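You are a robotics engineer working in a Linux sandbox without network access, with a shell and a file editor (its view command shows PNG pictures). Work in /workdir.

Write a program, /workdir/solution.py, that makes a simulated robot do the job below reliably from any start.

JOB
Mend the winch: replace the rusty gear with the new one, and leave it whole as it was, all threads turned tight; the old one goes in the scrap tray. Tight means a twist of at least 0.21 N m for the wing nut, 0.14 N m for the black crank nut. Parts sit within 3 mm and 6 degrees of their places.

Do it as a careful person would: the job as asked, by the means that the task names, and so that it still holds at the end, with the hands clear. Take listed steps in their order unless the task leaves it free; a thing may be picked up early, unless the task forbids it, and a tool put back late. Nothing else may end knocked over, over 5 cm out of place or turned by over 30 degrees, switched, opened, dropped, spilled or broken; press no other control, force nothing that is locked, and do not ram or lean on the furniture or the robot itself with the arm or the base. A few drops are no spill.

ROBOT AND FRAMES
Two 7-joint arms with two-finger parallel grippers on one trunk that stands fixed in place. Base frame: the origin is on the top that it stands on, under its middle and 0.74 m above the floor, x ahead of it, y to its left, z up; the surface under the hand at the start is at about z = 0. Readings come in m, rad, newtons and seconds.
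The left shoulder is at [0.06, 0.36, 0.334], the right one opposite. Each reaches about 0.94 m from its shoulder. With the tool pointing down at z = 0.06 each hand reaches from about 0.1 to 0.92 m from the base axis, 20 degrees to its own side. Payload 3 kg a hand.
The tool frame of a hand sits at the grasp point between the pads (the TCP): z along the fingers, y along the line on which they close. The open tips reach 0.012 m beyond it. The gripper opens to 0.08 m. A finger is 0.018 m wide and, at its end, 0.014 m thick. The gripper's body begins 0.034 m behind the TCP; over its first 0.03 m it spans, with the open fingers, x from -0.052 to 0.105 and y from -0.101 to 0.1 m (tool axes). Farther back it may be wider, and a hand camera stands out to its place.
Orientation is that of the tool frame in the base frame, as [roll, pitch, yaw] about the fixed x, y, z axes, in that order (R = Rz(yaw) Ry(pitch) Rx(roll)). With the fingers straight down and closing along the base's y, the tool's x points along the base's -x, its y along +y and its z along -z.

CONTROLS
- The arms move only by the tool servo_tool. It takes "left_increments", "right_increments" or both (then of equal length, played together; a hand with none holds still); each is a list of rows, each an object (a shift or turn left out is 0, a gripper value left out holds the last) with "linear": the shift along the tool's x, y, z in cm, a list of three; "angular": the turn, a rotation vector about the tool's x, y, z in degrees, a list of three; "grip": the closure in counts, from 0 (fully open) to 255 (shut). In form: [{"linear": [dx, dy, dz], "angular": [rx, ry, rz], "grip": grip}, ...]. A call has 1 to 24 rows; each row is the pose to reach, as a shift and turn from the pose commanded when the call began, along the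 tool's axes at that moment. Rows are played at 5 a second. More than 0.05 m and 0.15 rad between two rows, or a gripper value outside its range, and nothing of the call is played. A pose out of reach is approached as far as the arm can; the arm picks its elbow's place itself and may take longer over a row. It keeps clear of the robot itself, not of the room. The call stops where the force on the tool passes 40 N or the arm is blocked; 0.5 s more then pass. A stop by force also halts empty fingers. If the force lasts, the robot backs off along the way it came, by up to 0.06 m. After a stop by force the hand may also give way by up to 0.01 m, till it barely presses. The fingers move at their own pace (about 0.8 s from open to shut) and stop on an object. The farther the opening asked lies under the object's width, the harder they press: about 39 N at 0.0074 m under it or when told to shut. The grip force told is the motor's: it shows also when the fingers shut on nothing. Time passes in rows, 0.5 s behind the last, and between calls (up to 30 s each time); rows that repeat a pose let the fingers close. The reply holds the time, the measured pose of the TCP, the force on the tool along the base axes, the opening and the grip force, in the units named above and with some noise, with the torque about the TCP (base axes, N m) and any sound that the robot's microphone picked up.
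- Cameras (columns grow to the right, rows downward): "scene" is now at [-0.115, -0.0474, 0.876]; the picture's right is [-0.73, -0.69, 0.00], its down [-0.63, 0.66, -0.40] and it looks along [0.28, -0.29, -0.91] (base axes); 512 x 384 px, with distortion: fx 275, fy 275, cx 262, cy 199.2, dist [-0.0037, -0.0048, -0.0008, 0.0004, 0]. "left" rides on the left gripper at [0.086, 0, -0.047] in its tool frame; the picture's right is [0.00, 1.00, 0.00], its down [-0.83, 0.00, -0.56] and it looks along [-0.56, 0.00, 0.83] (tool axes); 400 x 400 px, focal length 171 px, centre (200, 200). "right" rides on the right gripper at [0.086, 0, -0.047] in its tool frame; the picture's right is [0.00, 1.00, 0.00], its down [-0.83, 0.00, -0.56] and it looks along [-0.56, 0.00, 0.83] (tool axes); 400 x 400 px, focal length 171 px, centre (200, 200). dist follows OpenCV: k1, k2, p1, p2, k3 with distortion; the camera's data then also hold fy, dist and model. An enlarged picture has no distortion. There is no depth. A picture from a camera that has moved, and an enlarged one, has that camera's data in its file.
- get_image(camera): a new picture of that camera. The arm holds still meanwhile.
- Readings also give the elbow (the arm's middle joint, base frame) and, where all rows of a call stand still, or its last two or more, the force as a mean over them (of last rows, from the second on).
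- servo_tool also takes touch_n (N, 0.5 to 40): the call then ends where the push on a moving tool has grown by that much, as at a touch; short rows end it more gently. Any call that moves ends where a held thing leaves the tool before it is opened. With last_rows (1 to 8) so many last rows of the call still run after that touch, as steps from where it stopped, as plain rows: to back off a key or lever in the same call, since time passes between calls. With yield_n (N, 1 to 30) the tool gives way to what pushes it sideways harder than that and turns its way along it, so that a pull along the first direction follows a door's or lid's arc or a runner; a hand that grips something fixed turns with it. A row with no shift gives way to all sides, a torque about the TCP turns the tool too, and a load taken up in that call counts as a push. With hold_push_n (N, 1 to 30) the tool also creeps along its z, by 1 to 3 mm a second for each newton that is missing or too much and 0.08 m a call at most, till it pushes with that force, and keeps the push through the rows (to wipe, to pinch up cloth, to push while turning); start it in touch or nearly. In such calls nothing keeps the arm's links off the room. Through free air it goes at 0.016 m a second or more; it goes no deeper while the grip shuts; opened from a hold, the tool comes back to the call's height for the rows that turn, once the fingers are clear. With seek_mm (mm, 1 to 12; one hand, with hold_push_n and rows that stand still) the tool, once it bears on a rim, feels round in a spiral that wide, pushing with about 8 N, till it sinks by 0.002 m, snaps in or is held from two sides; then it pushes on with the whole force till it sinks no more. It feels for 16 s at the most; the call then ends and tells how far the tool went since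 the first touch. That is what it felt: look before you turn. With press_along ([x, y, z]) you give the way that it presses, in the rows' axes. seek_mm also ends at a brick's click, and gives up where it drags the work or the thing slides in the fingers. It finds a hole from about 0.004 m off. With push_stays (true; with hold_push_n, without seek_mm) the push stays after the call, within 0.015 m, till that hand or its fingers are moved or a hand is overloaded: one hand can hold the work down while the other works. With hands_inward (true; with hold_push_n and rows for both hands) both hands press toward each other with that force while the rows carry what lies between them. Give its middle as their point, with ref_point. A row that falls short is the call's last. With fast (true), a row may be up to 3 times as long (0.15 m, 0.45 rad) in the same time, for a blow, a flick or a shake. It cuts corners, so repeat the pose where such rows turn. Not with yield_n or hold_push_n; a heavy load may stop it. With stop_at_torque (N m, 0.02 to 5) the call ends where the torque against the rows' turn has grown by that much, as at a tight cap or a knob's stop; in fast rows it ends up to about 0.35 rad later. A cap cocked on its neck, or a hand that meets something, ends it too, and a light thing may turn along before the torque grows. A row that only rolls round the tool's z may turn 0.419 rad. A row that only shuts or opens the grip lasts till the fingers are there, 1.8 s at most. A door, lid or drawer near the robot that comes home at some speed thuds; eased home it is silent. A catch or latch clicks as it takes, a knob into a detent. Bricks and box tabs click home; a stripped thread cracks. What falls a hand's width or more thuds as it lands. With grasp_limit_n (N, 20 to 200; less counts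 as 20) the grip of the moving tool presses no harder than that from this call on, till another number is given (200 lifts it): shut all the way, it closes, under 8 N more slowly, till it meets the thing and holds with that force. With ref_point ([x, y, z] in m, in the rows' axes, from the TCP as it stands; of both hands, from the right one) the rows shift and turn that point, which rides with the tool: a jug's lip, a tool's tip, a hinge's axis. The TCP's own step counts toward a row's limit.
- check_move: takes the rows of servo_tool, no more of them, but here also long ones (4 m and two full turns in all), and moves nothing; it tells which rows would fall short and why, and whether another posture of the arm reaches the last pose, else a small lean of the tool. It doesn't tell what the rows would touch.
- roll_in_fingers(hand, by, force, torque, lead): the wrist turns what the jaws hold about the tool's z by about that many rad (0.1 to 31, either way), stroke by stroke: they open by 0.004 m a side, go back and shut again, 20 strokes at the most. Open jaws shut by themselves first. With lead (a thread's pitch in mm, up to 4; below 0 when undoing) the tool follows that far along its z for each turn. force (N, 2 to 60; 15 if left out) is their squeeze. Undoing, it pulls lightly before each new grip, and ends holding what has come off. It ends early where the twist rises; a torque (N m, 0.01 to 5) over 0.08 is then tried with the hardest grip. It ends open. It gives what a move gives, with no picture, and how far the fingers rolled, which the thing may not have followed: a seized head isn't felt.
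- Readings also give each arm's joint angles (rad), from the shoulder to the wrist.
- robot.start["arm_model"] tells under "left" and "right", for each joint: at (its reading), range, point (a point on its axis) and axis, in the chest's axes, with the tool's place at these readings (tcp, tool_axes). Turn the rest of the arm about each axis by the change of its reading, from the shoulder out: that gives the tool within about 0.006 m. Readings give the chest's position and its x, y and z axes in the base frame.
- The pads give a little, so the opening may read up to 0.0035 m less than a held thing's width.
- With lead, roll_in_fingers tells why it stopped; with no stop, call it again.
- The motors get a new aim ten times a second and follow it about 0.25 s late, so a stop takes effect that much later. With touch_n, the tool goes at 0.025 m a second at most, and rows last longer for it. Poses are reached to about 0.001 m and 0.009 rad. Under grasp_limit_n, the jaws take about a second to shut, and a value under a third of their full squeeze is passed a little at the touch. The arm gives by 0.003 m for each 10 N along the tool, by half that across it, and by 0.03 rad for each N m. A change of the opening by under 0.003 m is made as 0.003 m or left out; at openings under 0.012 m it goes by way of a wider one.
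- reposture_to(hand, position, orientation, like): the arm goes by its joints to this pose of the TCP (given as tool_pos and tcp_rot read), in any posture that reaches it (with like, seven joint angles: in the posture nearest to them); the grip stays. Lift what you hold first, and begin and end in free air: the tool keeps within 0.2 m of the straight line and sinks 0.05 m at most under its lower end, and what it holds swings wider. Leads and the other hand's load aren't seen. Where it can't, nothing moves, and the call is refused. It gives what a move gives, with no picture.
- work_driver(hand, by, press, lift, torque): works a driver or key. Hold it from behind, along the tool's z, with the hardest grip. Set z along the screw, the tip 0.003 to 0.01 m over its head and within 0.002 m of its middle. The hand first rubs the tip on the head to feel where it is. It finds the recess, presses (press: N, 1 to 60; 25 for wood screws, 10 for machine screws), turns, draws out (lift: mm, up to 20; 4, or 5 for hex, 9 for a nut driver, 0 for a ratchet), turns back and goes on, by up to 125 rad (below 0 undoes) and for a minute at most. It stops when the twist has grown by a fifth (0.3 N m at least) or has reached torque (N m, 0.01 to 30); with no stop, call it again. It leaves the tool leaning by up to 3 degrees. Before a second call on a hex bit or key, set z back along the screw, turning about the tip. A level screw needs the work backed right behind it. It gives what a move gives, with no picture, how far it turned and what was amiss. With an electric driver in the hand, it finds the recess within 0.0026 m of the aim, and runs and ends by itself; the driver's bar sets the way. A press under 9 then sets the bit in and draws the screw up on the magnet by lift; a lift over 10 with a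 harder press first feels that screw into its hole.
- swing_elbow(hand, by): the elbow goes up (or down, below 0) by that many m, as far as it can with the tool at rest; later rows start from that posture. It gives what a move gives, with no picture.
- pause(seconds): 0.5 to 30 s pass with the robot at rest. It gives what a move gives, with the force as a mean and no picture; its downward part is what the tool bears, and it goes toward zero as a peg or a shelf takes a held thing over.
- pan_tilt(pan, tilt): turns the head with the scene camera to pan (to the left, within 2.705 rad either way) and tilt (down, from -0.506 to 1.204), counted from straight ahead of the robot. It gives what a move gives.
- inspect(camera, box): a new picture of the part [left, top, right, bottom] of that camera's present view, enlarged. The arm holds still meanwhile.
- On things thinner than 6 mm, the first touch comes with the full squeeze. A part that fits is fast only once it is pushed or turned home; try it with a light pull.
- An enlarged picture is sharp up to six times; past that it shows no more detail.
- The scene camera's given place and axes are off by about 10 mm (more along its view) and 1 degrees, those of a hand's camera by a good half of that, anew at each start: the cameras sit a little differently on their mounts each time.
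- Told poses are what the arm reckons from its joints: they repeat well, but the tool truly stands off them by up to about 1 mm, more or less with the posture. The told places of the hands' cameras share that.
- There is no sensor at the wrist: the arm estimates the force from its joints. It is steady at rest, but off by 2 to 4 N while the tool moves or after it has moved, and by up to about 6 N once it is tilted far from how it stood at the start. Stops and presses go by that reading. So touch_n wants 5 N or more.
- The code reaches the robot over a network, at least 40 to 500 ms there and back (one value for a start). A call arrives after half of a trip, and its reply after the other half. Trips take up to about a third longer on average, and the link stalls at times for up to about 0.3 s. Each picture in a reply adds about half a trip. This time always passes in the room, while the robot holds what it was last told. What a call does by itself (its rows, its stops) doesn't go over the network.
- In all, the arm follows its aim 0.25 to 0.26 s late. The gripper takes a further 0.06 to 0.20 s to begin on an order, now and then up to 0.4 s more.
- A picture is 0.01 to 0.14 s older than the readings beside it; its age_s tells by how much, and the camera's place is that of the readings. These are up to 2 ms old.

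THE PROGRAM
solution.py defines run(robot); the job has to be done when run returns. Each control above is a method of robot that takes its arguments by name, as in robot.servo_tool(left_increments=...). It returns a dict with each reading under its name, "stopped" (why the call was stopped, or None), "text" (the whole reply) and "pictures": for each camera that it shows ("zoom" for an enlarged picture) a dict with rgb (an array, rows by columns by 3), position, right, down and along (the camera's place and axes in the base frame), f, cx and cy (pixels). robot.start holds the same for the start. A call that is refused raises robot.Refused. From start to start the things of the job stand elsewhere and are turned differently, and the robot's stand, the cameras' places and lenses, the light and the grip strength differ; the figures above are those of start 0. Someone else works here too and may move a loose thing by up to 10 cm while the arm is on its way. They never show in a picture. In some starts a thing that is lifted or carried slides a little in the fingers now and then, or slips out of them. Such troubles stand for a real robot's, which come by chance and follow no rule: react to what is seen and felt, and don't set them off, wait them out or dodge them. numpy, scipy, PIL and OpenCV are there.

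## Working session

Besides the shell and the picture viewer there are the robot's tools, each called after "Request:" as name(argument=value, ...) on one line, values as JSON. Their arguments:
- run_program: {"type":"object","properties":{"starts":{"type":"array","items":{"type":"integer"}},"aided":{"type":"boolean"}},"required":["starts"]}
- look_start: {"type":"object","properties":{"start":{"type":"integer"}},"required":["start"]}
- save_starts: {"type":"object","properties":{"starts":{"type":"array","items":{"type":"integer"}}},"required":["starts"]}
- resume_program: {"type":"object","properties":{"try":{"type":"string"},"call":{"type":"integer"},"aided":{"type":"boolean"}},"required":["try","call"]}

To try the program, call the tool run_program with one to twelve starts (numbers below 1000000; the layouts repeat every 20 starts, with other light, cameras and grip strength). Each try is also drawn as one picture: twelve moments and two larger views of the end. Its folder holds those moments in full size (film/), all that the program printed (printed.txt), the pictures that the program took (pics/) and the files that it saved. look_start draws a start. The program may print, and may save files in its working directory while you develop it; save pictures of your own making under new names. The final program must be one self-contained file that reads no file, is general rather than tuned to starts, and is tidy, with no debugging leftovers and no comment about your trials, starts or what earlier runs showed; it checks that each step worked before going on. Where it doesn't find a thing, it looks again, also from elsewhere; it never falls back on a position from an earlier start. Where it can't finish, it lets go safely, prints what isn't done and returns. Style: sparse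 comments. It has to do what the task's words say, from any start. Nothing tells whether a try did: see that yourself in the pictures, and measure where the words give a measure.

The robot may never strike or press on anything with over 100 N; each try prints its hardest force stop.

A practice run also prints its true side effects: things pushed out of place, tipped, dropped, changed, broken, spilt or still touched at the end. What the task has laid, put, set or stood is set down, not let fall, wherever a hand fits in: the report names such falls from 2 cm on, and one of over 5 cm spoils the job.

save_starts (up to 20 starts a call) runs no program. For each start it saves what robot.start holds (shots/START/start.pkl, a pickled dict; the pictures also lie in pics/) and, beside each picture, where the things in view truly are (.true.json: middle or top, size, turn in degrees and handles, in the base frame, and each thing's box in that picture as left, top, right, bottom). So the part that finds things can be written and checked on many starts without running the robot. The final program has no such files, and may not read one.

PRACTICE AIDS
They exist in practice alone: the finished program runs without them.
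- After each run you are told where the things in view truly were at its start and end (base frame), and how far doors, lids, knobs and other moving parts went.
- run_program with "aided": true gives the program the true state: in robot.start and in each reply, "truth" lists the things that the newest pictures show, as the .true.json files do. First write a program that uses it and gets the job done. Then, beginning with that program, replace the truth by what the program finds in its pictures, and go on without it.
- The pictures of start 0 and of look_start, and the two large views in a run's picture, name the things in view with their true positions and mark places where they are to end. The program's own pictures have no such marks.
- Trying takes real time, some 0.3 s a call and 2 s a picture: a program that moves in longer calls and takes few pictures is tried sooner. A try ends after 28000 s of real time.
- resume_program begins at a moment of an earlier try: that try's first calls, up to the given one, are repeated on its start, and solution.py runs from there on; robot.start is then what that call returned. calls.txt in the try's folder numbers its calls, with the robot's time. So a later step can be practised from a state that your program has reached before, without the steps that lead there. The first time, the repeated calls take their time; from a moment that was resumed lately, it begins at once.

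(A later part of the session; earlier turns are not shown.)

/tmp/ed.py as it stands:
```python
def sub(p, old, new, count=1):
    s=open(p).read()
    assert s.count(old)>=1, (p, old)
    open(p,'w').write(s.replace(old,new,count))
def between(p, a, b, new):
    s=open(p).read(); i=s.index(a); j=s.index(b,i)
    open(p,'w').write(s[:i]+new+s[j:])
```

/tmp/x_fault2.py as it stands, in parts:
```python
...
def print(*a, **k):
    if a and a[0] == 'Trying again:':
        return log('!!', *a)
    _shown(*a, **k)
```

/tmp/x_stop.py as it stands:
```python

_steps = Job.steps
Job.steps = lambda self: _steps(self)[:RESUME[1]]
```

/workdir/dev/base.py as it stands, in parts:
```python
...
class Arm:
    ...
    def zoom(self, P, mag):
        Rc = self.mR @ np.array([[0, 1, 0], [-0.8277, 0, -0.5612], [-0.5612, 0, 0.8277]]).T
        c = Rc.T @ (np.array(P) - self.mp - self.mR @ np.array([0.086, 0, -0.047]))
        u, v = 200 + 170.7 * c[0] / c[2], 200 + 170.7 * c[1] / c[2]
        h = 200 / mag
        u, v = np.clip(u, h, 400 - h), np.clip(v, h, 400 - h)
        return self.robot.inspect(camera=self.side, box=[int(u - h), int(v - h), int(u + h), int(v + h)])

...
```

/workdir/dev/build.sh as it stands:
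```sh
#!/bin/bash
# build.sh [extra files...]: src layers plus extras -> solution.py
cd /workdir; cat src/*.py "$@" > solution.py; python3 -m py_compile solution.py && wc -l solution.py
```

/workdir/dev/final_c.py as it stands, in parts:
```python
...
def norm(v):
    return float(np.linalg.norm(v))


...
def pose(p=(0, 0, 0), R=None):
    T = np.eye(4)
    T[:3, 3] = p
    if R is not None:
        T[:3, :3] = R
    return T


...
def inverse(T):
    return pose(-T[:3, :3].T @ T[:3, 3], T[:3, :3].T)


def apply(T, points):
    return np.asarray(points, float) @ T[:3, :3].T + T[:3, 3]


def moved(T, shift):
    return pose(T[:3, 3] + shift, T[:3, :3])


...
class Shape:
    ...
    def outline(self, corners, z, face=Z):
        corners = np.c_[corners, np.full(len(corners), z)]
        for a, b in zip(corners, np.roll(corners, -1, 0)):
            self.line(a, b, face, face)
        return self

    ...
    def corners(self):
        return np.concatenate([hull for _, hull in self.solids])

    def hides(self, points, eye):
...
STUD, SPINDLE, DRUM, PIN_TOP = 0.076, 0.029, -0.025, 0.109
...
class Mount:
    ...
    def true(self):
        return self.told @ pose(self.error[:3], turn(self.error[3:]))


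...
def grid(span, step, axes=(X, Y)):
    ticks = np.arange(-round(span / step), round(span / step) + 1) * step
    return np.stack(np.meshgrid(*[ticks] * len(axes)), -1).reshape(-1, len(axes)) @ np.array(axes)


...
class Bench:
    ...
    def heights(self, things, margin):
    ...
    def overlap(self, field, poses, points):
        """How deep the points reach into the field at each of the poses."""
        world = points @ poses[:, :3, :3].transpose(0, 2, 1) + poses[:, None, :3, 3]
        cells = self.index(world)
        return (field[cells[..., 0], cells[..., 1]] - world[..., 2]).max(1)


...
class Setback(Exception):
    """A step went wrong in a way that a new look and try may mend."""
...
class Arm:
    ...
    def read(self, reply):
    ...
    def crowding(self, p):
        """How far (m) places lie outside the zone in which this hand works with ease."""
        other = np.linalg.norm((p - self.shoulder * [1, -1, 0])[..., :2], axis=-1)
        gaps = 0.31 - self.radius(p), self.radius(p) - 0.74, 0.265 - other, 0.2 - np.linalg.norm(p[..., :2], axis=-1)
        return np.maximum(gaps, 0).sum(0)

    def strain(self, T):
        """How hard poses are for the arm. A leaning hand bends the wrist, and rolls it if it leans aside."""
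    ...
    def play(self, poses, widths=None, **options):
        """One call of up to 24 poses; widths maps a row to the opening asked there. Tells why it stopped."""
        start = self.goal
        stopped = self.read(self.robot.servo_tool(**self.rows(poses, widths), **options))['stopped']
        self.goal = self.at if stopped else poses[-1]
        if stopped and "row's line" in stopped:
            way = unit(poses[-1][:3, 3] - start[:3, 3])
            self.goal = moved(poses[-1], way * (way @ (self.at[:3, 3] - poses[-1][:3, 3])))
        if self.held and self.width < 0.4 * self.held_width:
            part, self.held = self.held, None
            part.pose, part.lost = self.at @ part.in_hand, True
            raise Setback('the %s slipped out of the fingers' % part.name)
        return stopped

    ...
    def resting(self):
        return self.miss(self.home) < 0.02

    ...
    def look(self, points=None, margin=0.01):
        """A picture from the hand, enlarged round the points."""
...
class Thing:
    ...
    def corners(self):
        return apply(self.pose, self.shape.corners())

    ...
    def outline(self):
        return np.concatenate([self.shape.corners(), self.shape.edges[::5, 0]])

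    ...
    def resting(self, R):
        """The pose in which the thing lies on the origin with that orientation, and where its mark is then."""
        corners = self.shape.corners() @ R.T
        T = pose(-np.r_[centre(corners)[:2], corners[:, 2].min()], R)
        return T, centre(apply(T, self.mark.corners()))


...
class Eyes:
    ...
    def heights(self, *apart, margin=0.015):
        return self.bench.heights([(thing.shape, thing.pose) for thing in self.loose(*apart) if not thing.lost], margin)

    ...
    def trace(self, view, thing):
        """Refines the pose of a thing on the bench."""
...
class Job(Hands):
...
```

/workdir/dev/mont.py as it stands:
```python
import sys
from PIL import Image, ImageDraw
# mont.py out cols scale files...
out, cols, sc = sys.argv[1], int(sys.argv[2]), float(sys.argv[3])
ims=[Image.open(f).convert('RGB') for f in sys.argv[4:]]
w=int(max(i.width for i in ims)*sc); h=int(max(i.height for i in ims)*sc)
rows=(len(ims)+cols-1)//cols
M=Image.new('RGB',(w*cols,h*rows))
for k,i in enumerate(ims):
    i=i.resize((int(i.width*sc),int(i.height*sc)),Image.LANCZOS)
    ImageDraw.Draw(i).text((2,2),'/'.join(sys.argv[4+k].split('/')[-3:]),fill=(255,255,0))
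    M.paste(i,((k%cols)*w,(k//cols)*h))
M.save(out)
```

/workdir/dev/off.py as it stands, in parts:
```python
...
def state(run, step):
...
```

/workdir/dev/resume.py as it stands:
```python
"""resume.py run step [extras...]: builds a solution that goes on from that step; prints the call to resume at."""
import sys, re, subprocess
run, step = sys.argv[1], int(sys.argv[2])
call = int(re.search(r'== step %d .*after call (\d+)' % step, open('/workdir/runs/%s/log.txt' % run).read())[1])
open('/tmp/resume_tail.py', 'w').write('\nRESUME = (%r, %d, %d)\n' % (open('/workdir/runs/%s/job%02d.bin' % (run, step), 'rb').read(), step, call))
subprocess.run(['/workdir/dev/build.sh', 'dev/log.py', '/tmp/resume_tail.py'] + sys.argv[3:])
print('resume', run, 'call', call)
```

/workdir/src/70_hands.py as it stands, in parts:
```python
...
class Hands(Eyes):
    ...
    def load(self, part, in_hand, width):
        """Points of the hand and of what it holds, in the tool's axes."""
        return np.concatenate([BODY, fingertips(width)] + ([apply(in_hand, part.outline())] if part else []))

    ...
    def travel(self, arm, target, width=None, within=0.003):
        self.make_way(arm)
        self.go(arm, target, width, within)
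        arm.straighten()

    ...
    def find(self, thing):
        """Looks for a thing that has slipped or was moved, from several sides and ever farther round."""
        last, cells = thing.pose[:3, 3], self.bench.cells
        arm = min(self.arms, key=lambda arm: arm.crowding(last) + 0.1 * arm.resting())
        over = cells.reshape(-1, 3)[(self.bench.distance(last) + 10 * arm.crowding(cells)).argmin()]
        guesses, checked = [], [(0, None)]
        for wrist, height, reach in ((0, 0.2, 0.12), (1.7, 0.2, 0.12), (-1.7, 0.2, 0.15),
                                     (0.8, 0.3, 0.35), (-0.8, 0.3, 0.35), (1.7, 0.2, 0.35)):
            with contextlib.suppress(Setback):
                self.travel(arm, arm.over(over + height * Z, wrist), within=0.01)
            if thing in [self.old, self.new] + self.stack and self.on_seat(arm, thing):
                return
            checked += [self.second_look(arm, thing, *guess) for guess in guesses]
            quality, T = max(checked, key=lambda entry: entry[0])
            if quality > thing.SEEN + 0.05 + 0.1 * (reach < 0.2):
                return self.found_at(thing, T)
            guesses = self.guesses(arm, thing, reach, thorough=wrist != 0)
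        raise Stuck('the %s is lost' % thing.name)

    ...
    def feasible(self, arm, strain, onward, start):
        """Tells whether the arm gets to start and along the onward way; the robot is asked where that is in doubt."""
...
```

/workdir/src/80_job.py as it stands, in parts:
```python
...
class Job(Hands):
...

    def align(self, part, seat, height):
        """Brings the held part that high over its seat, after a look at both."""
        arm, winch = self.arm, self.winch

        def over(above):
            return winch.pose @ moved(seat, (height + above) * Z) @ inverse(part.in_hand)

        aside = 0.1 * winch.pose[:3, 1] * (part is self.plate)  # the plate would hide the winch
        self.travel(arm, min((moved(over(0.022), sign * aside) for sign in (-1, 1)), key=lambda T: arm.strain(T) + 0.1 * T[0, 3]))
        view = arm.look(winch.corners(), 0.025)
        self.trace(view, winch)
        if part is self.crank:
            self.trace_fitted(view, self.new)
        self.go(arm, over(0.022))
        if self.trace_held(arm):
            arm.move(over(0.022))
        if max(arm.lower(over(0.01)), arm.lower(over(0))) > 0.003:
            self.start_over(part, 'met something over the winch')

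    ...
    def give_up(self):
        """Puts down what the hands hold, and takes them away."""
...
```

```bash
cd /workdir && python3 - <<'E'
exec(open('/tmp/ed.py').read())
p='/workdir/src/80_job.py'
between(p,"        aside = 0.1 * winch.pose","        view = arm.look(winch.corners(), 0.025)\n        self.trace(view, winch)\n        if part is self.crank","        self.travel(arm, self.vantage(over(0.022)) if part is self.plate else over(0.022))\n")
sub(p,"    def align(self, part, seat, height):",'''    def vantage(self, wanted):
        """A pose beside the wanted one, from which the camera sees the winch past the held plate."""
        arm, winch, plate = self.arm, self.winch, self.plate
        poses = np.array([moved(wanted, shift) for shift in grid(0.2, 0.02, [winch.pose[:3, 1]])])
        poses[:, 2, 3] += (self.bench.overlap(self.heights(), poses, self.load(plate, plate.in_hand, arm.width)) + 0.018).clip(0)
        eye, points = (inverse(plate.in_hand) @ arm.mount.true())[:3, 3], apply(winch.pose, winch.outline()[::6])
        hidden = [plate.shape.hides(apply(inverse(T @ plate.in_hand), points), eye).mean() for T in poses]
        costs = hidden + 10 * arm.strain(poses) + 2 * np.linalg.norm((poses - wanted)[:, :3, 3], axis=1)
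        return next((T for T in poses[costs.argsort()] if self.feasible(arm, arm.strain(T), [T], T)), wanted)

    def align(self, part, seat, height):''')
p='/workdir/src/70_hands.py'
sub(p,"key=lambda arm: arm.crowding(last) + 0.1 * arm.resting())","key=lambda arm: arm.crowding(last) + 0.1 * arm.resting() + (arm.held is self.plate))")
E
cat > /tmp/v2.py <<'E'
exec(open('/workdir/dev/off.py').read())
import os
for r in sorted(glob.glob('/workdir/runs/09[0-3]_*')+glob.glob('/workdir/runs/101_*')):
    run=os.path.basename(r)
    if not os.path.exists(r+'/job12.bin'): continue
    job=state(run,12)
    arm,winch,part=job.arm,job.winch,job.plate
    seat=winch.fitted[part]; winch.give_up(part); arm.held=part
    T=winch.pose @ moved(seat,(PIN_TOP+0.002-seat[2,3]+0.022)*Z) @ inverse(part.in_hand)
    P=job.vantage(T)
    print(run[-3:],(1000*winch.pose[:3,:3].T@(P-T)[:3,3]).round().astype(int)[1:],int(1000*arm.strain(P)),end=' | ')
E
python3 /tmp/v2.py; echo; grep -c "cover plate is not where" runs/09[13]_*/log.txt runs/101_*/log.txt | grep -v ':0'
```

```text
328 [-100    0] 8 | 337 [140   6] 0 | 338 [-100    0] 0 | 340 [-120    0] 0 | 341 [80  0] 0 | 342 [100   6] 0 | 343 [140   0] 0 | 344 [80  0] 0 | 345 [200 155] 4 | 346 [80  0] 0 | 347 [-120    0] 0 | 349 [-120    0] 0 | 338 [-100    0] 0 | 350 [140   0] 0 | 351 [120   0] 0 | 352 [140   0] 0 | 353 [140   0] 0 | 354 [100  33] 0 | 355 [140   0] 0 | 356 [120   6] 0 | 357 [140  20] 0 | 358 [60  0] 0 | 359 [-120    0] 0 | 367 [80  0] 0 | 368 [-80   0] 0 | 429 [-120    0] 1 | 430 [120   0] 0 | 431 [120   0] 0 | 434 [100  34] 0 | 435 [-80   0] 5 | 436 [120   6] 0 | 437 [140  20] 0 | 439 [80  0] 0 | 440 [80  0] 0 | 441 [100   0] 0 | 
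runs/091_start344/log.txt:1
runs/101_start437/log.txt:1
```

```bash
cd /workdir && sed -i 's/grid(0.2, 0.02, \[winch.pose/grid(0.16, 0.02, [winch.pose/; s/costs = hidden + 10 \* arm.strain(poses)/costs = hidden + 6 * arm.strain(poses)/' src/80_job.py && python3 /tmp/v2.py; echo; cat > /tmp/f1.py <<'E'
import sys, json, glob, numpy as np
for run in sys.argv[1:]:
    fs=sorted(glob.glob('/workdir/runs/%s/pics/*zoom.json'%run),key=lambda s:int(s.split('/')[-1].split('_')[0]))
    ds=[json.load(open(f)) for f in fs]; out=[]
    for k in range(1,len(ds)-1):
        z=ds[k]['position'][2]
        same=np.allclose(ds[k]['position'],ds[k+1]['position'],atol=0.001)
        if abs(z-0.247)<0.008 and same and abs(ds[k-1]['position'][2]-z)>0.004:
            out+=[f.replace('.json','.png') for f in fs[k-2:k+2]]
    print(' '.join(out))
E
python3 dev/mont.py /tmp/m.png 8 0.45 $(python3 /tmp/f1.py 104_start458 104_start460 105_start464 105_start472 105_start479)
```

```text
328 [-100    0] 8 | 337 [140   6] 0 | 338 [-100    0] 0 | 340 [-120    0] 0 | 341 [80  0] 0 | 342 [100   6] 0 | 343 [140   0] 0 | 344 [80  0] 0 | 345 [-80   0] 28 | 346 [80  0] 0 | 347 [-120    0] 0 | 349 [-120    0] 0 | 338 [-100    0] 0 | 350 [140   0] 0 | 351 [120   0] 0 | 352 [140   0] 0 | 353 [140   0] 0 | 354 [100  33] 0 | 355 [140   0] 0 | 356 [120   6] 0 | 357 [140  20] 0 | 358 [60  0] 0 | 359 [-120    0] 0 | 367 [80  0] 0 | 368 [-80   0] 0 | 429 [-120    0] 1 | 430 [120   0] 0 | 431 [120   0] 0 | 434 [100  34] 0 | 435 [-80   0] 5 | 436 [120   6] 0 | 437 [140  20] 0 | 439 [80  0] 0 | 440 [80  0] 0 | 441 [100   0] 0 | 
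```

View /tmp/m.png

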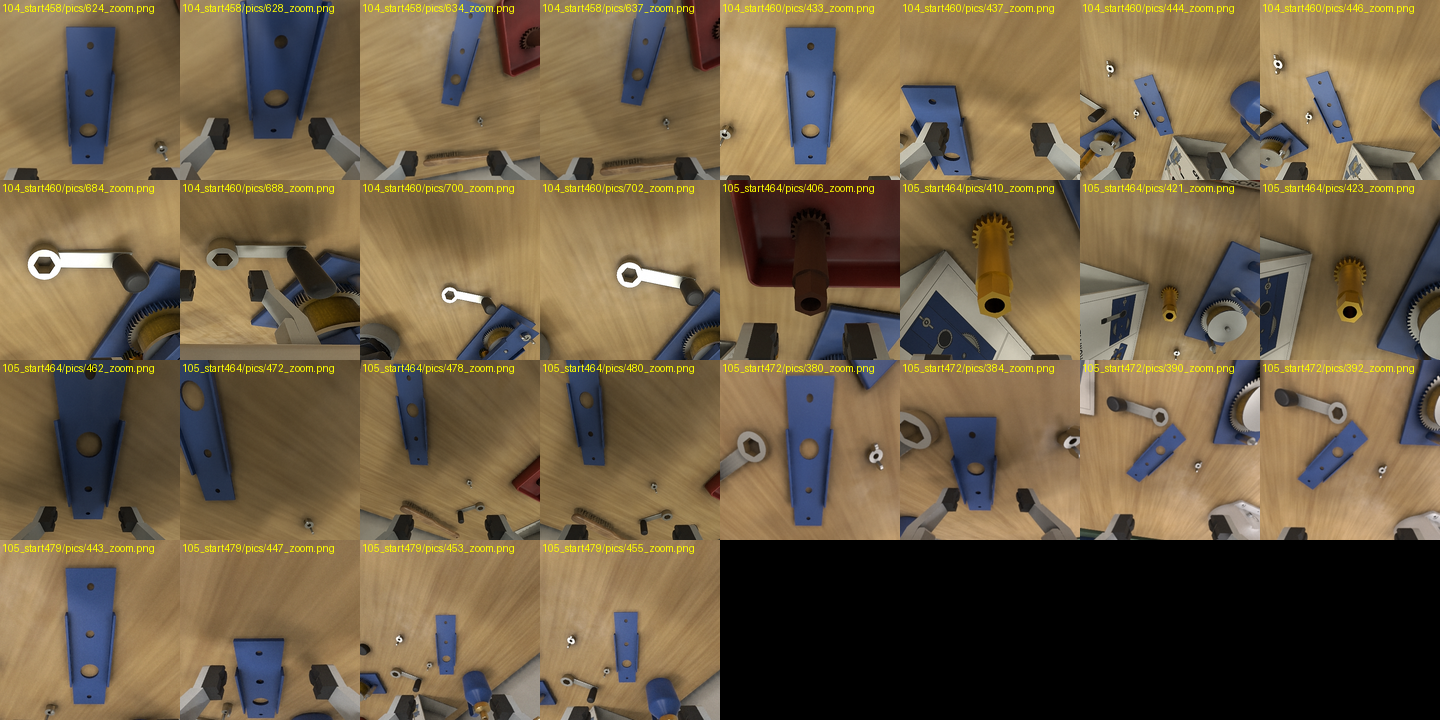

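```bash
cd /workdir && cat > /tmp/x_hide.py <<'E'


_vantage, _count = Job.vantage, [0]


def _hidden(self, wanted):
    _count[0] += 1
    if _count[0] == 1:
        self.winch.lost = True
        raise Setback('the winch is not where it was')
    return _vantage(self, wanted)


Job.vantage = _hidden
E
python3 dev/resume.py 091_start345 11 /tmp/x_hide.py /tmp/x_stop.py
```

```text
2324 solution.py
resume 091_start345 call 320
```

Request:
resume_program(try="091_start345", call=320, aided=true)

```text
start 345: the program ran to its end; ended at 733 s after 54 calls; force stops 0; side effects: none; picture: runs/106_start345/film.png
truly, at the start (base frame, m): winch frame middle [0.337, 0.196, 0.055], turned -95.0 degrees; new gear middle [0.358, 0.058, 0.044], turned 88.0 degrees; winch cover plate middle [0.337, 0.196, 0.06], turned -95.0 degrees; winch crank middle [0.37, 0.164, 0.106], turned -95.0 degrees; wing nut middle [0.343, 0.272, 0.067], turned -95.0 degrees; wing nut middle [0.331, 0.12, 0.067], turned -95.0 degrees; black crank nut middle [0.334, 0.167, 0.108], turned -95.0 degrees; rusty gear middle [0.335, 0.167, 0.056], turned -95.0 degrees; winch scrap top [0.291, -0.176, 0.004], turned -85.0 degrees; leaflet middle [0.557, 0.156, 0.133], turned -86.0 degrees; oil can middle [0.63, 0.58, 0.093], turned -75.0 degrees; scrap tray middle [0.291, -0.176, 0.018], turned -85.0 degrees; wire brush middle [0.62, -0.32, 0.02], turned -98.0 degrees
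truly, at the end (base frame, m): winch frame middle [0.337, 0.196, 0.055], turned -95.0 degrees; new gear middle [0.335, 0.167, 0.056], turned 87.0 degrees; winch cover plate middle [0.336, 0.195, 0.06], turned -95.0 degrees; winch crank middle [0.24, 0.037, 0.024], turned -60.0 degrees; wing nut middle [0.511, -0.2, 0.01], turned -120.0 degrees; wing nut middle [0.17, 0.12, 0.01], turned -60.0 degrees; black crank nut middle [0.211, 0.08, 0.008], turned 35.0 degrees; rusty gear middle [0.305, -0.175, 0.048], turned -114.0 degrees; winch scrap top [0.291, -0.176, 0.004], turned -85.0 degrees; leaflet middle [0.557, 0.156, 0.133], turned -86.0 degrees; scrap tray middle [0.291, -0.176, 0.018], turned -85.0 degrees; oil can middle [0.63, 0.58, 0.093], turned -75.0 degrees
Trying again: the winch is not where it was
The winch is mended.
steps 11
```

```bash
cd /workdir && r=$(ls runs | tail -1); echo $r; grep -vE "^        T|inspect" runs/$r/log.txt | sed -e 's/servo_tool //; s/ lean / l/; s/ yaw / y/; s/  */ /g; s/ tq.*ey [-0-9.]*//' | cut -c1-130 | tail -62
```

```text
106_start345
 #325 right=4 t659 [464.5 -294.0 134.6] y60.1 l0.1 f[0. 1. 0.]
 match n1074 [450.0 -319.7 0.0] y-119.9 l0.0 q 0.82 (0.4s)
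 #328 right=1 t662 [464.5 -293.8 134.5] y60.2 l0.1 f[0. 1. 1.]
 #329 right=12 touch=12 t666 [464.8 -293.5 40.2] y60.2 l0.1 f[0. 0. 1.]
 match n1074 [450.0 -319.7 0.1] y-119.9 l0.0 q 0.85 (0.6s)
 #332 right=1 t669 [464.7 -293.4 40.4] y60.2 l0.1 f[ 0. -0. 1.]
 #333 right=8 touch=8 t671 [464.7 -293.8 15.1] y60.2 l0.1 f[1. 1. 1.]
 #334 right=1 t673 [464.4 -293.8 15.2] y60.2 l0.0 f[2. 1. 1.]
 > lift right cover plate
 #335 right=4 touch=12 t674 [465.1 -293.1 33.1] y60.2 l0.1 f[ 1. 1. -2.]
 > align cover plate 0.0570
!! Trying again: the winch is not where it was
 > recover
 > lift right cover plate
 #336 right=4 touch=12 t676 [464.5 -293.7 51.1] y60.2 l0.0 f[ 1. 2. -3.]
 > find winch
 #337 right=2 t676 [464.5 -293.3 107.3] y60.2 l0.1 f[ 0. 1. -3.]
 #338 right=3 t678 [450.5 -324.0 162.7] y54.6 l0.1 f[ 2. 0. -3.]
 #339 right=3 t679 [435.2 -353.2 218.7] y49.0 l0.2 f[ 0. 0. -3.]
 #340 right=3 t680 [420.4 -383.1 274.1] y42.9 l0.1 f[ 1. 1. -3.]
 #341 swing_elbow hand=right by=0.2 t682 [420.6 -383.0 274.2] y42.9 l0.1 f[ 3. 0. -3.]
 #342 right=3 t683 [405.3 -412.3 330.7] y36.2 l0.1 f[ 0. 0. -3.]
 #343 left_=19 t687 [332.3 194.7 199.8] y-76.4 l0.4 f[-0. -1. -0.]
 #344 swing_elbow hand=left by=0.2 t688 [333.0 194.8 199.9] y-76.2 l0.1 f[-0. -2. -0.]
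 > guesses left winch 0.1200
 match n792 [336.7 196.1 0.0] y-94.7 l0.0 q 0.83 (1.0s)
 #349 swing_elbow hand=left by=0.2 t693 [332.9 194.7 199.9] y-76.3 l0.1 f[-0. -2. -0.]
 #350 left_=14 t696 [332.8 194.7 199.9] y21.4 l0.2 f[ 0. -1. -0.]
 #351 swing_elbow hand=left by=0.2 t698 [332.8 194.8 199.8] y21.2 l0.2 f[ 1. -1. 0.]
 > second_look left winch 
 match n792 [336.8 196.0 0.0] y-94.7 l0.0 q 0.83 (0.9s)
 match n792 [336.8 196.1 0.3] y-94.7 l0.1 q 0.83 (2.2s)
 second 0.84 [336.8 196.0 0.0] y-94.7 l0.0
 > choose cover plate 
 plan ('right', '[-29.7 -0.0 15.2] y180.0 l0.0', '[336.9 196.0 54.0] yaw -94.7 lean 0.0')
 > align cover plate 0.0570
 #354 left_=4 t704 [370.3 289.1 199.4] y15.1 l0.4 f[-0. -2. -0.]
 #355 left_=5 t705 [375.1 412.3 199.6] y12.8 l0.4 f[-0. -1. -1.]
 #356 left_=4 t707 [335.8 521.3 200.2] y9.3 l0.5 f[ 0. -3. -1.]
 #357 left_=6 t708 [303.5 611.3 329.6] y0.3 l0.3 f[ 0. -0. -1.]
 #358 swing_elbow hand=left by=0.2 t710 [303.6 611.2 329.6] y0.3 l0.2 f[-0. 0. -0.]
 #359 check_move right=11 every row is in reach
 #360 right=24 t715 [311.5 2.9 148.0] y80.0 l0.1 f[ 1. -0. -2.]
 #361 right=8 t717 [260.2 232.4 147.7] y85.0 l0.3 f[ 2. -1. -2.]
 match n792 [336.6 195.9 0.0] y-94.4 l0.1 q 0.79 (0.3s)
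 #364 right=3 t720 [338.7 225.9 147.7] y85.6 l0.3 f[-1. 2. -3.]
 > trace_held right
 nominal q 0.76 [336.6 194.9 132.8] y-94.4 l0.1
 hold [-29.7 -0.0 15.2] y180.0 l0.0 slid False change [ 0. 0. -0.] [0. 0. 0.] world [336.7 195.3 132.9] yaw -94.4 lean 0.2
 #367 right=4 touch=6 t723 [339.1 225.4 136.4] y85.6 l0.2 f[ 0. 1. -3.]
 #368 right=3 touch=6 t724 [339.3 225.4 126.0] y85.6 l0.2 f[ 1. 2. -2.]
 > push_home cover plate 
 #369 right=1 t725 [338.3 225.2 126.2] y85.6 l0.2 f[ 1. 2. -2.]
 #370 right=18 touch=6 t730 [338.5 225.7 69.2] y85.6 l0.2 f[ 1. 1. -2.] STOP row 18 (right hand): touch; line
 #371 right=1 t731 [338.8 224.9 69.2] y85.6 l0.2 f[1. 1. 0.]
 #372 right=1 t732 [338.4 225.5 99.3] y85.6 l0.2 f[ 1. 1. -0.]
 match n1866 [336.1 195.4 0.0] y-94.4 l0.0 q 0.67 (0.4s)
 > trace_fitted cover plate
 match n1074 [336.0 195.4 54.1] y-94.4 l0.2 q 0.86 (0.2s)
 match n1074 [336.1 195.4 54.2] y-94.4 l0.2 q 0.86 (1.3s)
!! The winch is mended.
!! steps 11
```

```bash
cd /workdir && dev/build.sh && cp solution.py dev/final_d.py && awk 'length>130' solution.py | wc -l
```

```text
2091 solution.py
0
```

Request:
run_program(starts=[480,481,482,483,484,485,486,487,488,489,490,491])

```text
start 480: the program ran to its end; ended at 1532 s after 863 calls; force stops 0; side effects: none; picture: runs/107_start480/film.png
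truly, at the start (base frame, m): winch frame middle [0.201, -0.168, 0.055], turned -136.0 degrees; new gear middle [0.354, -0.372, 0.044], turned -142.0 degrees; winch cover plate middle [0.201, -0.168, 0.06], turned -136.0 degrees; winch crank middle [0.204, -0.214, 0.106], turned -136.0 degrees; black crank nut middle [0.18, -0.188, 0.108], turned -136.0 degrees; winch scrap top [0.384, -0.506, 0.004], turned -118.0 degrees; leaflet middle [0.597, -0.23, 0.133], turned -87.0 degrees; scrap tray middle [0.384, -0.506, 0.018], turned -118.0 degrees; oil can middle [0.63, 0.18, 0.093], turned -75.0 degrees; wire brush middle [0.62, -0.72, 0.02], turned -98.0 degrees
truly, at the end (base frame, m): winch frame middle [0.205, -0.166, 0.055], turned -136.0 degrees; new gear middle [0.184, -0.186, 0.056], turned -136.0 degrees; winch cover plate middle [0.205, -0.167, 0.06], turned -136.0 degrees; winch crank middle [0.208, -0.211, 0.106], turned -136.0 degrees; wing nut middle [0.26, -0.114, 0.067], turned -47.0 degrees; black crank nut middle [0.184, -0.186, 0.108], turned 39.0 degrees; rusty gear middle [0.385, -0.505, 0.048], turned -178.0 degrees; winch scrap top [0.384, -0.506, 0.004], turned -118.0 degrees; scrap tray middle [0.384, -0.506, 0.018], turned -118.0 degrees; oil can middle [0.63, 0.18, 0.093], turned -75.0 degrees
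Trying again: the wing nut slipped out of the fingers
The wing nut is tight: 0.59 N m.
The wing nut is tight: 0.70 N m.
Trying again: the crank slipped out of the fingers
The black nut is tight: 0.44 N m.
The winch is mended.

start 481: the program ran to its end; ended at 1654 s after 771 calls; force stops 0; side effects: none; picture: runs/107_start481/film.png
truly, at the start (base frame, m): winch frame middle [0.261, -0.226, 0.055], turned -57.0 degrees; new gear middle [0.308, -0.413, 0.044], turned 23.0 degrees; winch cover plate middle [0.261, -0.226, 0.06], turned -57.0 degrees; winch crank middle [0.307, -0.23, 0.106], turned -57.0 degrees; wing nut middle [0.303, -0.289, 0.067], turned -57.0 degrees; black crank nut middle [0.277, -0.25, 0.108], turned -57.0 degrees; rusty gear middle [0.277, -0.25, 0.056], turned -57.0 degrees; winch scrap top [0.237, -0.622, 0.004], turned -93.0 degrees; leaflet middle [0.491, -0.352, 0.133], turned -85.0 degrees; oil can middle [0.58, 0.13, 0.093], turned -75.0 degrees; scrap tray middle [0.237, -0.622, 0.018], turned -93.0 degrees
truly, at the end (base frame, m): winch frame middle [0.262, -0.218, 0.055], turned -57.0 degrees; new gear middle [0.277, -0.243, 0.056], turned 2.0 degrees; winch cover plate middle [0.262, -0.219, 0.06], turned -57.0 degrees; winch crank middle [0.308, -0.224, 0.106], turned -59.0 degrees; wing nut middle [0.221, -0.155, 0.067], turned -59.0 degrees; wing nut middle [0.303, -0.282, 0.067], turned -57.0 degrees; black crank nut middle [0.278, -0.243, 0.108], turned -53.0 degrees; rusty gear middle [0.24, -0.622, 0.048], turned 147.0 degrees; scrap tray middle [0.237, -0.622, 0.018], turned -93.0 degrees; leaflet middle [0.491, -0.352, 0.133], turned -85.0 degrees; wire brush middle [0.57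, -0.77, 0.02], turned -98.0 degrees
The wing nut is tight: 0.45 N m.
The wing nut is tight: 0.69 N m.
The black nut is tight: 0.46 N m.
The winch is mended.

start 482: the program ran to its end; ended at 1385 s after 756 calls; force stops 0; side effects: none; picture: runs/107_start482/film.png
truly, at the start (base frame, m): winch frame middle [0.313, -0.315, 0.055], turned -79.0 degrees; new gear middle [0.402, -0.164, 0.044], turned 114.0 degrees; winch cover plate middle [0.313, -0.315, 0.06], turned -79.0 degrees; winch crank middle [0.353, -0.337, 0.106], turned -79.0 degrees; wing nut middle [0.298, -0.24, 0.067], turned -79.0 degrees; wing nut middle [0.327, -0.39, 0.067], turned -79.0 degrees; black crank nut middle [0.318, -0.343, 0.108], turned -79.0 degrees; winch scrap top [0.232, -0.55, 0.004], turned -71.0 degrees; leaflet middle [0.594, -0.271, 0.133], turned -92.0 degrees; oil can middle [0.63, 0.18, 0.093], turned -75.0 degrees; scrap tray middle [0.232, -0.55, 0.018], turned -71.0 degrees
truly, at the end (base frame, m): winch frame middle [0.313, -0.31, 0.055], turned -80.0 degrees; new gear middle [0.318, -0.339, 0.056], turned 100.0 degrees; winch cover plate middle [0.313, -0.31, 0.06], turned -80.0 degrees; winch crank middle [0.353, -0.332, 0.106], turned -80.0 degrees; wing nut middle [0.3, -0.235, 0.067], turned -61.0 degrees; wing nut middle [0.326, -0.385, 0.067], turned -90.0 degrees; black crank nut middle [0.318, -0.339, 0.108], turned 80.0 degrees; rusty gear middle [0.253, -0.566, 0.048], turned -161.0 degrees; winch scrap top [0.232, -0.55, 0.004], turned -71.0 degrees; scrap tray middle [0.232, -0.55, 0.018], turned -71.0 degrees; oil can middle [0.63, 0.18, 0.093], turned -75.0 degrees
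The wing nut is tight: 0.69 N m.
The wing nut is tight: 0.55 N m.
The black nut is tight: 0.46 N m.
The winch is mended.

start 483: the program ran to its end; ended at 1434 s after 675 calls; force stops 1, the hardest at 40 N; side effects: none; picture: runs/107_start483/film.png
truly, at the start (base frame, m): winch frame middle [0.294, 0.166, 0.055], turned -24.0 degrees; new gear middle [0.313, 0.014, 0.044], turned 132.0 degrees; winch cover plate middle [0.294, 0.166, 0.06], turned -24.0 degrees; winch crank middle [0.335, 0.187, 0.106], turned -24.0 degrees; wing nut middle [0.224, 0.196, 0.067], turned -24.0 degrees; wing nut middle [0.364, 0.136, 0.067], turned -24.0 degrees; black crank nut middle [0.321, 0.154, 0.108], turned -24.0 degrees; rusty gear middle [0.321, 0.155, 0.056], turned -24.0 degrees; winch scrap top [0.23, -0.154, 0.004], turned -162.0 degrees; leaflet middle [0.599, 0.17, 0.133], turned -84.0 degrees; oil can middle [0.63, 0.58, 0.093], turned -75.0 degrees
truly, at the end (base frame, m): winch frame middle [0.299, 0.176, 0.055], turned -31.0 degrees; new gear middle [0.323, 0.161, 0.056], turned 151.0 degrees; winch cover plate middle [0.299, 0.175, 0.06], turned -31.0 degrees; winch crank middle [0.341, 0.191, 0.106], turned -30.0 degrees; wing nut middle [0.233, 0.214, 0.067], turned 1.0 degrees; wing nut middle [0.364, 0.137, 0.067], turned -17.0 degrees; black crank nut middle [0.324, 0.161, 0.108], turned 129.0 degrees; rusty gear middle [0.246, -0.134, 0.048], turned -42.0 degrees; winch scrap top [0.23, -0.154, 0.004], turned -162.0 degrees; wire brush middle [0.62, -0.32, 0.02], turned -98.0 degrees; oil can middle [0.63, 0.58, 0.093], turned -75.0 degrees; scrap tray middle [0.23, -0.154, 0.018], turned -162.0 degrees
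Trying again: the hand was stopped on the wing nut
The wing nut is tight: 0.47 N m.
The wing nut is tight: 0.55 N m.
The black nut is tight: 0.62 N m.
The winch is mended.

start 484: the program ran to its end; ended at 1371 s after 756 calls; force stops 0; side effects: none; picture: runs/107_start484/film.png
truly, at the start (base frame, m): winch frame middle [0.263, 0.213, 0.055], turned -107.0 degrees; new gear middle [0.321, 0.057, 0.044], turned 31.0 degrees; winch cover plate middle [0.263, 0.213, 0.06], turned -107.0 degrees; winch crank middle [0.288, 0.175, 0.106], turned -107.0 degrees; wing nut middle [0.285, 0.286, 0.067], turned -107.0 degrees; wing nut middle [0.24, 0.141, 0.067], turned -107.0 degrees; black crank nut middle [0.254, 0.185, 0.108], turned -107.0 degrees; winch scrap top [0.263, -0.165, 0.004], turned -174.0 degrees; leaflet middle [0.473, 0.249, 0.133], turned -94.0 degrees; oil can middle [0.63, 0.58, 0.093], turned -75.0 degrees
truly, at the end (base frame, m): winch frame middle [0.253, 0.214, 0.055], turned -102.0 degrees; new gear middle [0.247, 0.185, 0.056], turned 81.0 degrees; winch cover plate middle [0.253, 0.214, 0.06], turned -102.0 degrees; winch crank middle [0.281, 0.179, 0.106], turned -101.0 degrees; wing nut middle [0.269, 0.288, 0.067], turned -7.0 degrees; wing nut middle [0.237, 0.139, 0.067], turned -18.0 degrees; black crank nut middle [0.247, 0.185, 0.108], turned -91.0 degrees; rusty gear middle [0.284, -0.148, 0.048], turned -114.0 degrees; winch scrap top [0.263, -0.165, 0.004], turned -174.0 degrees; wire brush middle [0.62, -0.32, 0.02], turned -98.0 degrees; scrap tray middle [0.263, -0.165, 0.018], turned -174.0 degrees; oil can middle [0.63, 0.58, 0.093], turned -75.0 degrees
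The wing nut is tight: 0.44 N m.
The wing nut is tight: 0.62 N m.
The black nut is tight: 0.55 N m.
The winch is mended.

start 485: the program ran to its end; ended at 1359 s after 742 calls; force stops 0; side effects: none; picture: runs/107_start485/film.png
truly, at the start (base frame, m): winch frame middle [0.337, 0.196, 0.055], turned -95.0 degrees; new gear middle [0.358, 0.058, 0.044], turned 88.0 degrees; winch cover plate middle [0.337, 0.196, 0.06], turned -95.0 degrees; winch crank middle [0.37, 0.164, 0.106], turned -95.0 degrees; wing nut middle [0.343, 0.272, 0.067], turned -95.0 degrees; wing nut middle [0.331, 0.12, 0.067], turned -95.0 degrees; black crank nut middle [0.334, 0.167, 0.108], turned -95.0 degrees; rusty gear middle [0.335, 0.167, 0.056], turned -95.0 degrees; winch scrap top [0.291, -0.176, 0.004], turned -85.0 degrees; oil can middle [0.63, 0.58, 0.093], turned -75.0 degrees; leaflet middle [0.557, 0.156, 0.133], turned -86.0 degrees
truly, at the end (base frame, m): winch frame middle [0.337, 0.195, 0.055], turned -95.0 degrees; new gear middle [0.334, 0.167, 0.056], turned 86.0 degrees; winch cover plate middle [0.338, 0.196, 0.06], turned -95.0 degrees; winch crank middle [0.369, 0.164, 0.106], turned -95.0 degrees; wing nut middle [0.343, 0.271, 0.067], turned -20.0 degrees; wing nut middle [0.33, 0.12, 0.067], turned -27.0 degrees; black crank nut middle [0.334, 0.167, 0.108], turned 81.0 degrees; rusty gear middle [0.305, -0.174, 0.048], turned -114.0 degrees; winch scrap top [0.291, -0.176, 0.004], turned -85.0 degrees; wire brush middle [0.621, -0.32, 0.02], turned -100.0 degrees; scrap tray middle [0.291, -0.176, 0.018], turned -85.0 degrees; oil can middle [0.63, 0.58, 0.093], turned -75.0 degrees
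Trying again: the cover plate is not where it was
The wing nut is tight: 0.68 N m.
The wing nut is tight: 0.77 N m.
The black nut is tight: 0.63 N m.
The winch is mended.

start 486: the program ran to its end; ended at 1900 s after 945 calls; force stops 0; side effects: none; picture: runs/107_start486/film.png
truly, at the start (base frame, m): winch frame middle [0.212, -0.198, 0.055], turned -115.0 degrees; new gear middle [0.437, -0.259, 0.044], turned -150.0 degrees; winch cover plate middle [0.212, -0.198, 0.06], turned -115.0 degrees; winch crank middle [0.232, -0.239, 0.106], turned -115.0 degrees; wing nut middle [0.244, -0.128, 0.067], turned -115.0 degrees; wing nut middle [0.18, -0.267, 0.067], turned -115.0 degrees; black crank nut middle [0.2, -0.224, 0.108], turned -115.0 degrees; rusty gear middle [0.2, -0.224, 0.056], turned -115.0 degrees; winch scrap top [0.329, -0.464, 0.004], turned -132.0 degrees; leaflet middle [0.617, -0.241, 0.133], turned -89.0 degrees; oil can middle [0.63, 0.18, 0.093], turned -75.0 degrees; scrap tray middle [0.329, -0.464, 0.018], turned -132.0 degrees
truly, at the end (base frame, m): winch frame middle [0.216, -0.195, 0.055], turned -115.0 degrees; new gear middle [0.204, -0.221, 0.056], turned -113.0 degrees; winch cover plate middle [0.216, -0.195, 0.06], turned -115.0 degrees; winch crank middle [0.236, -0.236, 0.106], turned -114.0 degrees; wing nut middle [0.248, -0.126, 0.067], turned -42.0 degrees; wing nut middle [0.184, -0.264, 0.067], turned -63.0 degrees; black crank nut middle [0.204, -0.221, 0.108], turned -14.0 degrees; rusty gear middle [0.354, -0.456, 0.048], turned 168.0 degrees; winch scrap top [0.329, -0.464, 0.004], turned -132.0 degrees; scrap tray middle [0.329, -0.464, 0.018], turned -132.0 degrees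; oil can middle [0.63, 0.18, 0.093], turned -75.0 degrees
The wing nut is tight: 0.69 N m.
The wing nut is tight: 0.55 N m.
Trying again: the crank slipped out of the fingers
Trying again: the crank slipped out of the fingers
Trying again: the black nut is not where it was
The black nut is tight: 0.52 N m.
The winch is mended.

start 487: the program ran to its end; ended at 1357 s after 723 calls; force stops 0; side effects: none; picture: runs/107_start487/film.png
truly, at the start (base frame, m): winch frame middle [0.324, 0.105, 0.055], turned -76.0 degrees; new gear middle [0.181, -0.246, 0.044], turned -129.0 degrees; winch cover plate middle [0.324, 0.105, 0.06], turned -76.0 degrees; winch crank middle [0.365, 0.085, 0.106], turned -76.0 degrees; wing nut middle [0.306, 0.179, 0.067], turned -76.0 degrees; wing nut middle [0.342, 0.031, 0.067], turned -76.0 degrees; black crank nut middle [0.331, 0.077, 0.108], turned -76.0 degrees; rusty gear middle [0.331, 0.077, 0.056], turned -76.0 degrees; winch scrap top [0.317, -0.123, 0.004], turned 164.0 degrees; oil can middle [0.63, 0.38, 0.093], turned -75.0 degrees; leaflet middle [0.556, -0.04, 0.133], turned -83.0 degrees; scrap tray middle [0.317, -0.123, 0.018], turned 164.0 degrees
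truly, at the end (base frame, m): winch frame middle [0.323, 0.104, 0.055], turned -77.0 degrees; new gear middle [0.329, 0.076, 0.056], turned -16.0 degrees; winch cover plate middle [0.322, 0.104, 0.06], turned -77.0 degrees; winch crank middle [0.364, 0.083, 0.106], turned -78.0 degrees; wing nut middle [0.306, 0.178, 0.067], turned -13.0 degrees; wing nut middle [0.34, 0.03, 0.067], turned -24.0 degrees; black crank nut middle [0.33, 0.076, 0.108], turned -75.0 degrees; rusty gear middle [0.317, -0.122, 0.048], turned -77.0 degrees; winch scrap top [0.317, -0.123, 0.004], turned 164.0 degrees; oil can middle [0.63, 0.38, 0.093], turned -75.0 degrees; wire brush middle [0.62, -0.52, 0.02], turned -98.0 degrees
The wing nut is tight: 0.64 N m.
The wing nut is tight: 0.57 N m.
The black nut is tight: 0.51 N m.
The winch is mended.

start 488: the program ran to its end; ended at 1545 s after 791 calls; force stops 0; side effects: none; picture: runs/107_start488/film.png
truly, at the start (base frame, m): winch frame middle [0.316, -0.208, 0.055], turned -95.0 degrees; new gear middle [0.185, -0.333, 0.044], turned 71.0 degrees; winch cover plate middle [0.316, -0.208, 0.06], turned -95.0 degrees; winch crank middle [0.349, -0.24, 0.106], turned -95.0 degrees; wing nut middle [0.322, -0.132, 0.067], turned -95.0 degrees; wing nut middle [0.309, -0.283, 0.067], turned -95.0 degrees; black crank nut middle [0.313, -0.236, 0.108], turned -95.0 degrees; rusty gear middle [0.314, -0.236, 0.056], turned -95.0 degrees; winch scrap top [0.367, -0.605, 0.004], turned -118.0 degrees; leaflet middle [0.528, -0.206, 0.133], turned -90.0 degrees; oil can middle [0.58, 0.18, 0.093], turned -75.0 degrees; scrap tray middle [0.367, -0.605, 0.018], turned -118.0 degrees
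truly, at the end (base frame, m): winch frame middle [0.316, -0.208, 0.055], turned -95.0 degrees; new gear middle [0.313, -0.236, 0.056], turned 84.0 degrees; winch cover plate middle [0.316, -0.208, 0.06], turned -96.0 degrees; winch crank middle [0.348, -0.24, 0.106], turned -96.0 degrees; wing nut middle [0.309, -0.283, 0.067], turned -63.0 degrees; black crank nut middle [0.313, -0.237, 0.108], turned -85.0 degrees; rusty gear middle [0.366, -0.606, 0.048], turned 152.0 degrees; winch scrap top [0.367, -0.605, 0.004], turned -118.0 degrees; scrap tray middle [0.367, -0.605, 0.018], turned -118.0 degrees; oil can middle [0.58, 0.18, 0.093], turned -75.0 degrees; wire brush middle [0.57, -0.72, 0.02], turned -98.0 degrees
Trying again: the cover plate is not where it was
The wing nut is tight: 0.76 N m.
The wing nut is tight: 0.59 N m.
The black nut is tight: 0.59 N m.
The winch is mended.

start 489: the program ran to its end; ended at 1397 s after 718 calls; force stops 0; side effects: none; picture: runs/107_start489/film.png
truly, at the start (base frame, m): winch frame middle [0.29, 0.096, 0.055], turned -83.0 degrees; new gear middle [0.148, 0.059, 0.044], turned -73.0 degrees; winch cover plate middle [0.29, 0.096, 0.06], turned -83.0 degrees; winch crank middle [0.329, 0.072, 0.106], turned -83.0 degrees; wing nut middle [0.28, 0.172, 0.067], turned -83.0 degrees; wing nut middle [0.3, 0.021, 0.067], turned -83.0 degrees; black crank nut middle [0.294, 0.067, 0.108], turned -83.0 degrees; winch scrap top [0.182, -0.165, 0.004], turned -3.0 degrees; oil can middle [0.58, 0.43, 0.093], turned -75.0 degrees; leaflet middle [0.52, -0.038, 0.133], turned -86.0 degrees
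truly, at the end (base frame, m): winch frame middle [0.289, 0.095, 0.055], turned -83.0 degrees; new gear middle [0.292, 0.067, 0.056], turned -83.0 degrees; winch cover plate middle [0.289, 0.095, 0.06], turned -83.0 degrees; winch crank middle [0.327, 0.071, 0.106], turned -84.0 degrees; wing nut middle [0.279, 0.171, 0.067], turned -40.0 degrees; wing nut middle [0.299, 0.02, 0.067], turned -30.0 degrees; black crank nut middle [0.293, 0.067, 0.108], turned -75.0 degrees; rusty gear middle [0.205, -0.151, 0.048], turned -93.0 degrees; winch scrap top [0.182, -0.165, 0.004], turned -3.0 degrees; wire brush middle [0.57, -0.47, 0.02], turned -98.0 degrees
The wing nut is tight: 0.45 N m.
The wing nut is tight: 0.85 N m.
The black nut is tight: 0.49 N m.
The winch is mended.

start 490: the program ran to its end; ended at 1325 s after 723 calls; force stops 1, the hardest at 40 N; side effects: none; picture: runs/107_start490/film.png
truly, at the start (base frame, m): winch frame middle [0.34, 0.05, 0.055], turned -21.0 degrees; new gear middle [0.476, -0.262, 0.044], turned -30.0 degrees; winch cover plate middle [0.34, 0.05, 0.06], turned -21.0 degrees; winch crank middle [0.38, 0.073, 0.106], turned -21.0 degrees; wing nut middle [0.269, 0.078, 0.067], turned -21.0 degrees; wing nut middle [0.411, 0.023, 0.067], turned -21.0 degrees; black crank nut middle [0.367, 0.04, 0.108], turned -21.0 degrees; winch scrap top [0.151, -0.19, 0.004], turned 154.0 degrees; oil can middle [0.63, 0.38, 0.093], turned -75.0 degrees; leaflet middle [0.601, 0.009, 0.133], turned -83.0 degrees
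truly, at the end (base frame, m): winch frame middle [0.34, 0.05, 0.055], turned -22.0 degrees; new gear middle [0.366, 0.039, 0.056], turned 40.0 degrees; winch cover plate middle [0.339, 0.051, 0.06], turned -22.0 degrees; winch crank middle [0.379, 0.072, 0.106], turned -21.0 degrees; wing nut middle [0.269, 0.078, 0.067], turned -33.0 degrees; wing nut middle [0.41, 0.022, 0.067], turned -35.0 degrees; black crank nut middle [0.366, 0.04, 0.108], turned -19.0 degrees; rusty gear middle [0.156, -0.177, 0.048], turned -27.0 degrees; winch scrap top [0.151, -0.191, 0.004], turned 154.0 degrees; oil can middle [0.63, 0.38, 0.093], turned -75.0 degrees; wire brush middle [0.62, -0.52, 0.02], turned -98.0 degrees
The wing nut is tight: 0.68 N m.
The wing nut is tight: 0.67 N m.
The black nut is tight: 0.46 N m.
The winch is mended.

start 491: the program ran to its end; ended at 1460 s after 731 calls; force stops 0; side effects: none; picture: runs/107_start491/film.png
truly, at the start (base frame, m): winch frame middle [0.236, 0.117, 0.055], turned -56.0 degrees; new gear middle [0.408, -0.019, 0.044], turned -113.0 degrees; winch cover plate middle [0.236, 0.117, 0.06], turned -56.0 degrees; winch crank middle [0.281, 0.113, 0.106], turned -56.0 degrees; wing nut middle [0.194, 0.181, 0.067], turned -56.0 degrees; wing nut middle [0.278, 0.054, 0.067], turned -56.0 degrees; black crank nut middle [0.252, 0.093, 0.108], turned -56.0 degrees; winch scrap top [0.233, -0.161, 0.004], turned -38.0 degrees; leaflet middle [0.592, -0.148, 0.133], turned -86.0 degrees; oil can middle [0.63, 0.38, 0.093], turned -75.0 degrees
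truly, at the end (base frame, m): winch frame middle [0.237, 0.114, 0.055], turned -57.0 degrees; new gear middle [0.252, 0.09, 0.056], turned -116.0 degrees; winch cover plate middle [0.237, 0.114, 0.06], turned -57.0 degrees; winch crank middle [0.282, 0.109, 0.106], turned -58.0 degrees; wing nut middle [0.195, 0.178, 0.067], turned -8.0 degrees; wing nut middle [0.278, 0.051, 0.067], turned -22.0 degrees; black crank nut middle [0.252, 0.09, 0.108], turned -41.0 degrees; rusty gear middle [0.243, -0.15, 0.048], turned -69.0 degrees; winch scrap top [0.233, -0.161, 0.004], turned -38.0 degrees; oil can middle [0.63, 0.38, 0.093], turned -75.0 degrees; wire brush middle [0.62, -0.52, 0.02], turned -98.0 degrees
Trying again: the new gear slipped out of the fingers
The wing nut is tight: 0.69 N m.
The wing nut is tight: 0.47 N m.
The black nut is tight: 0.47 N m.
The winch is mended.
```

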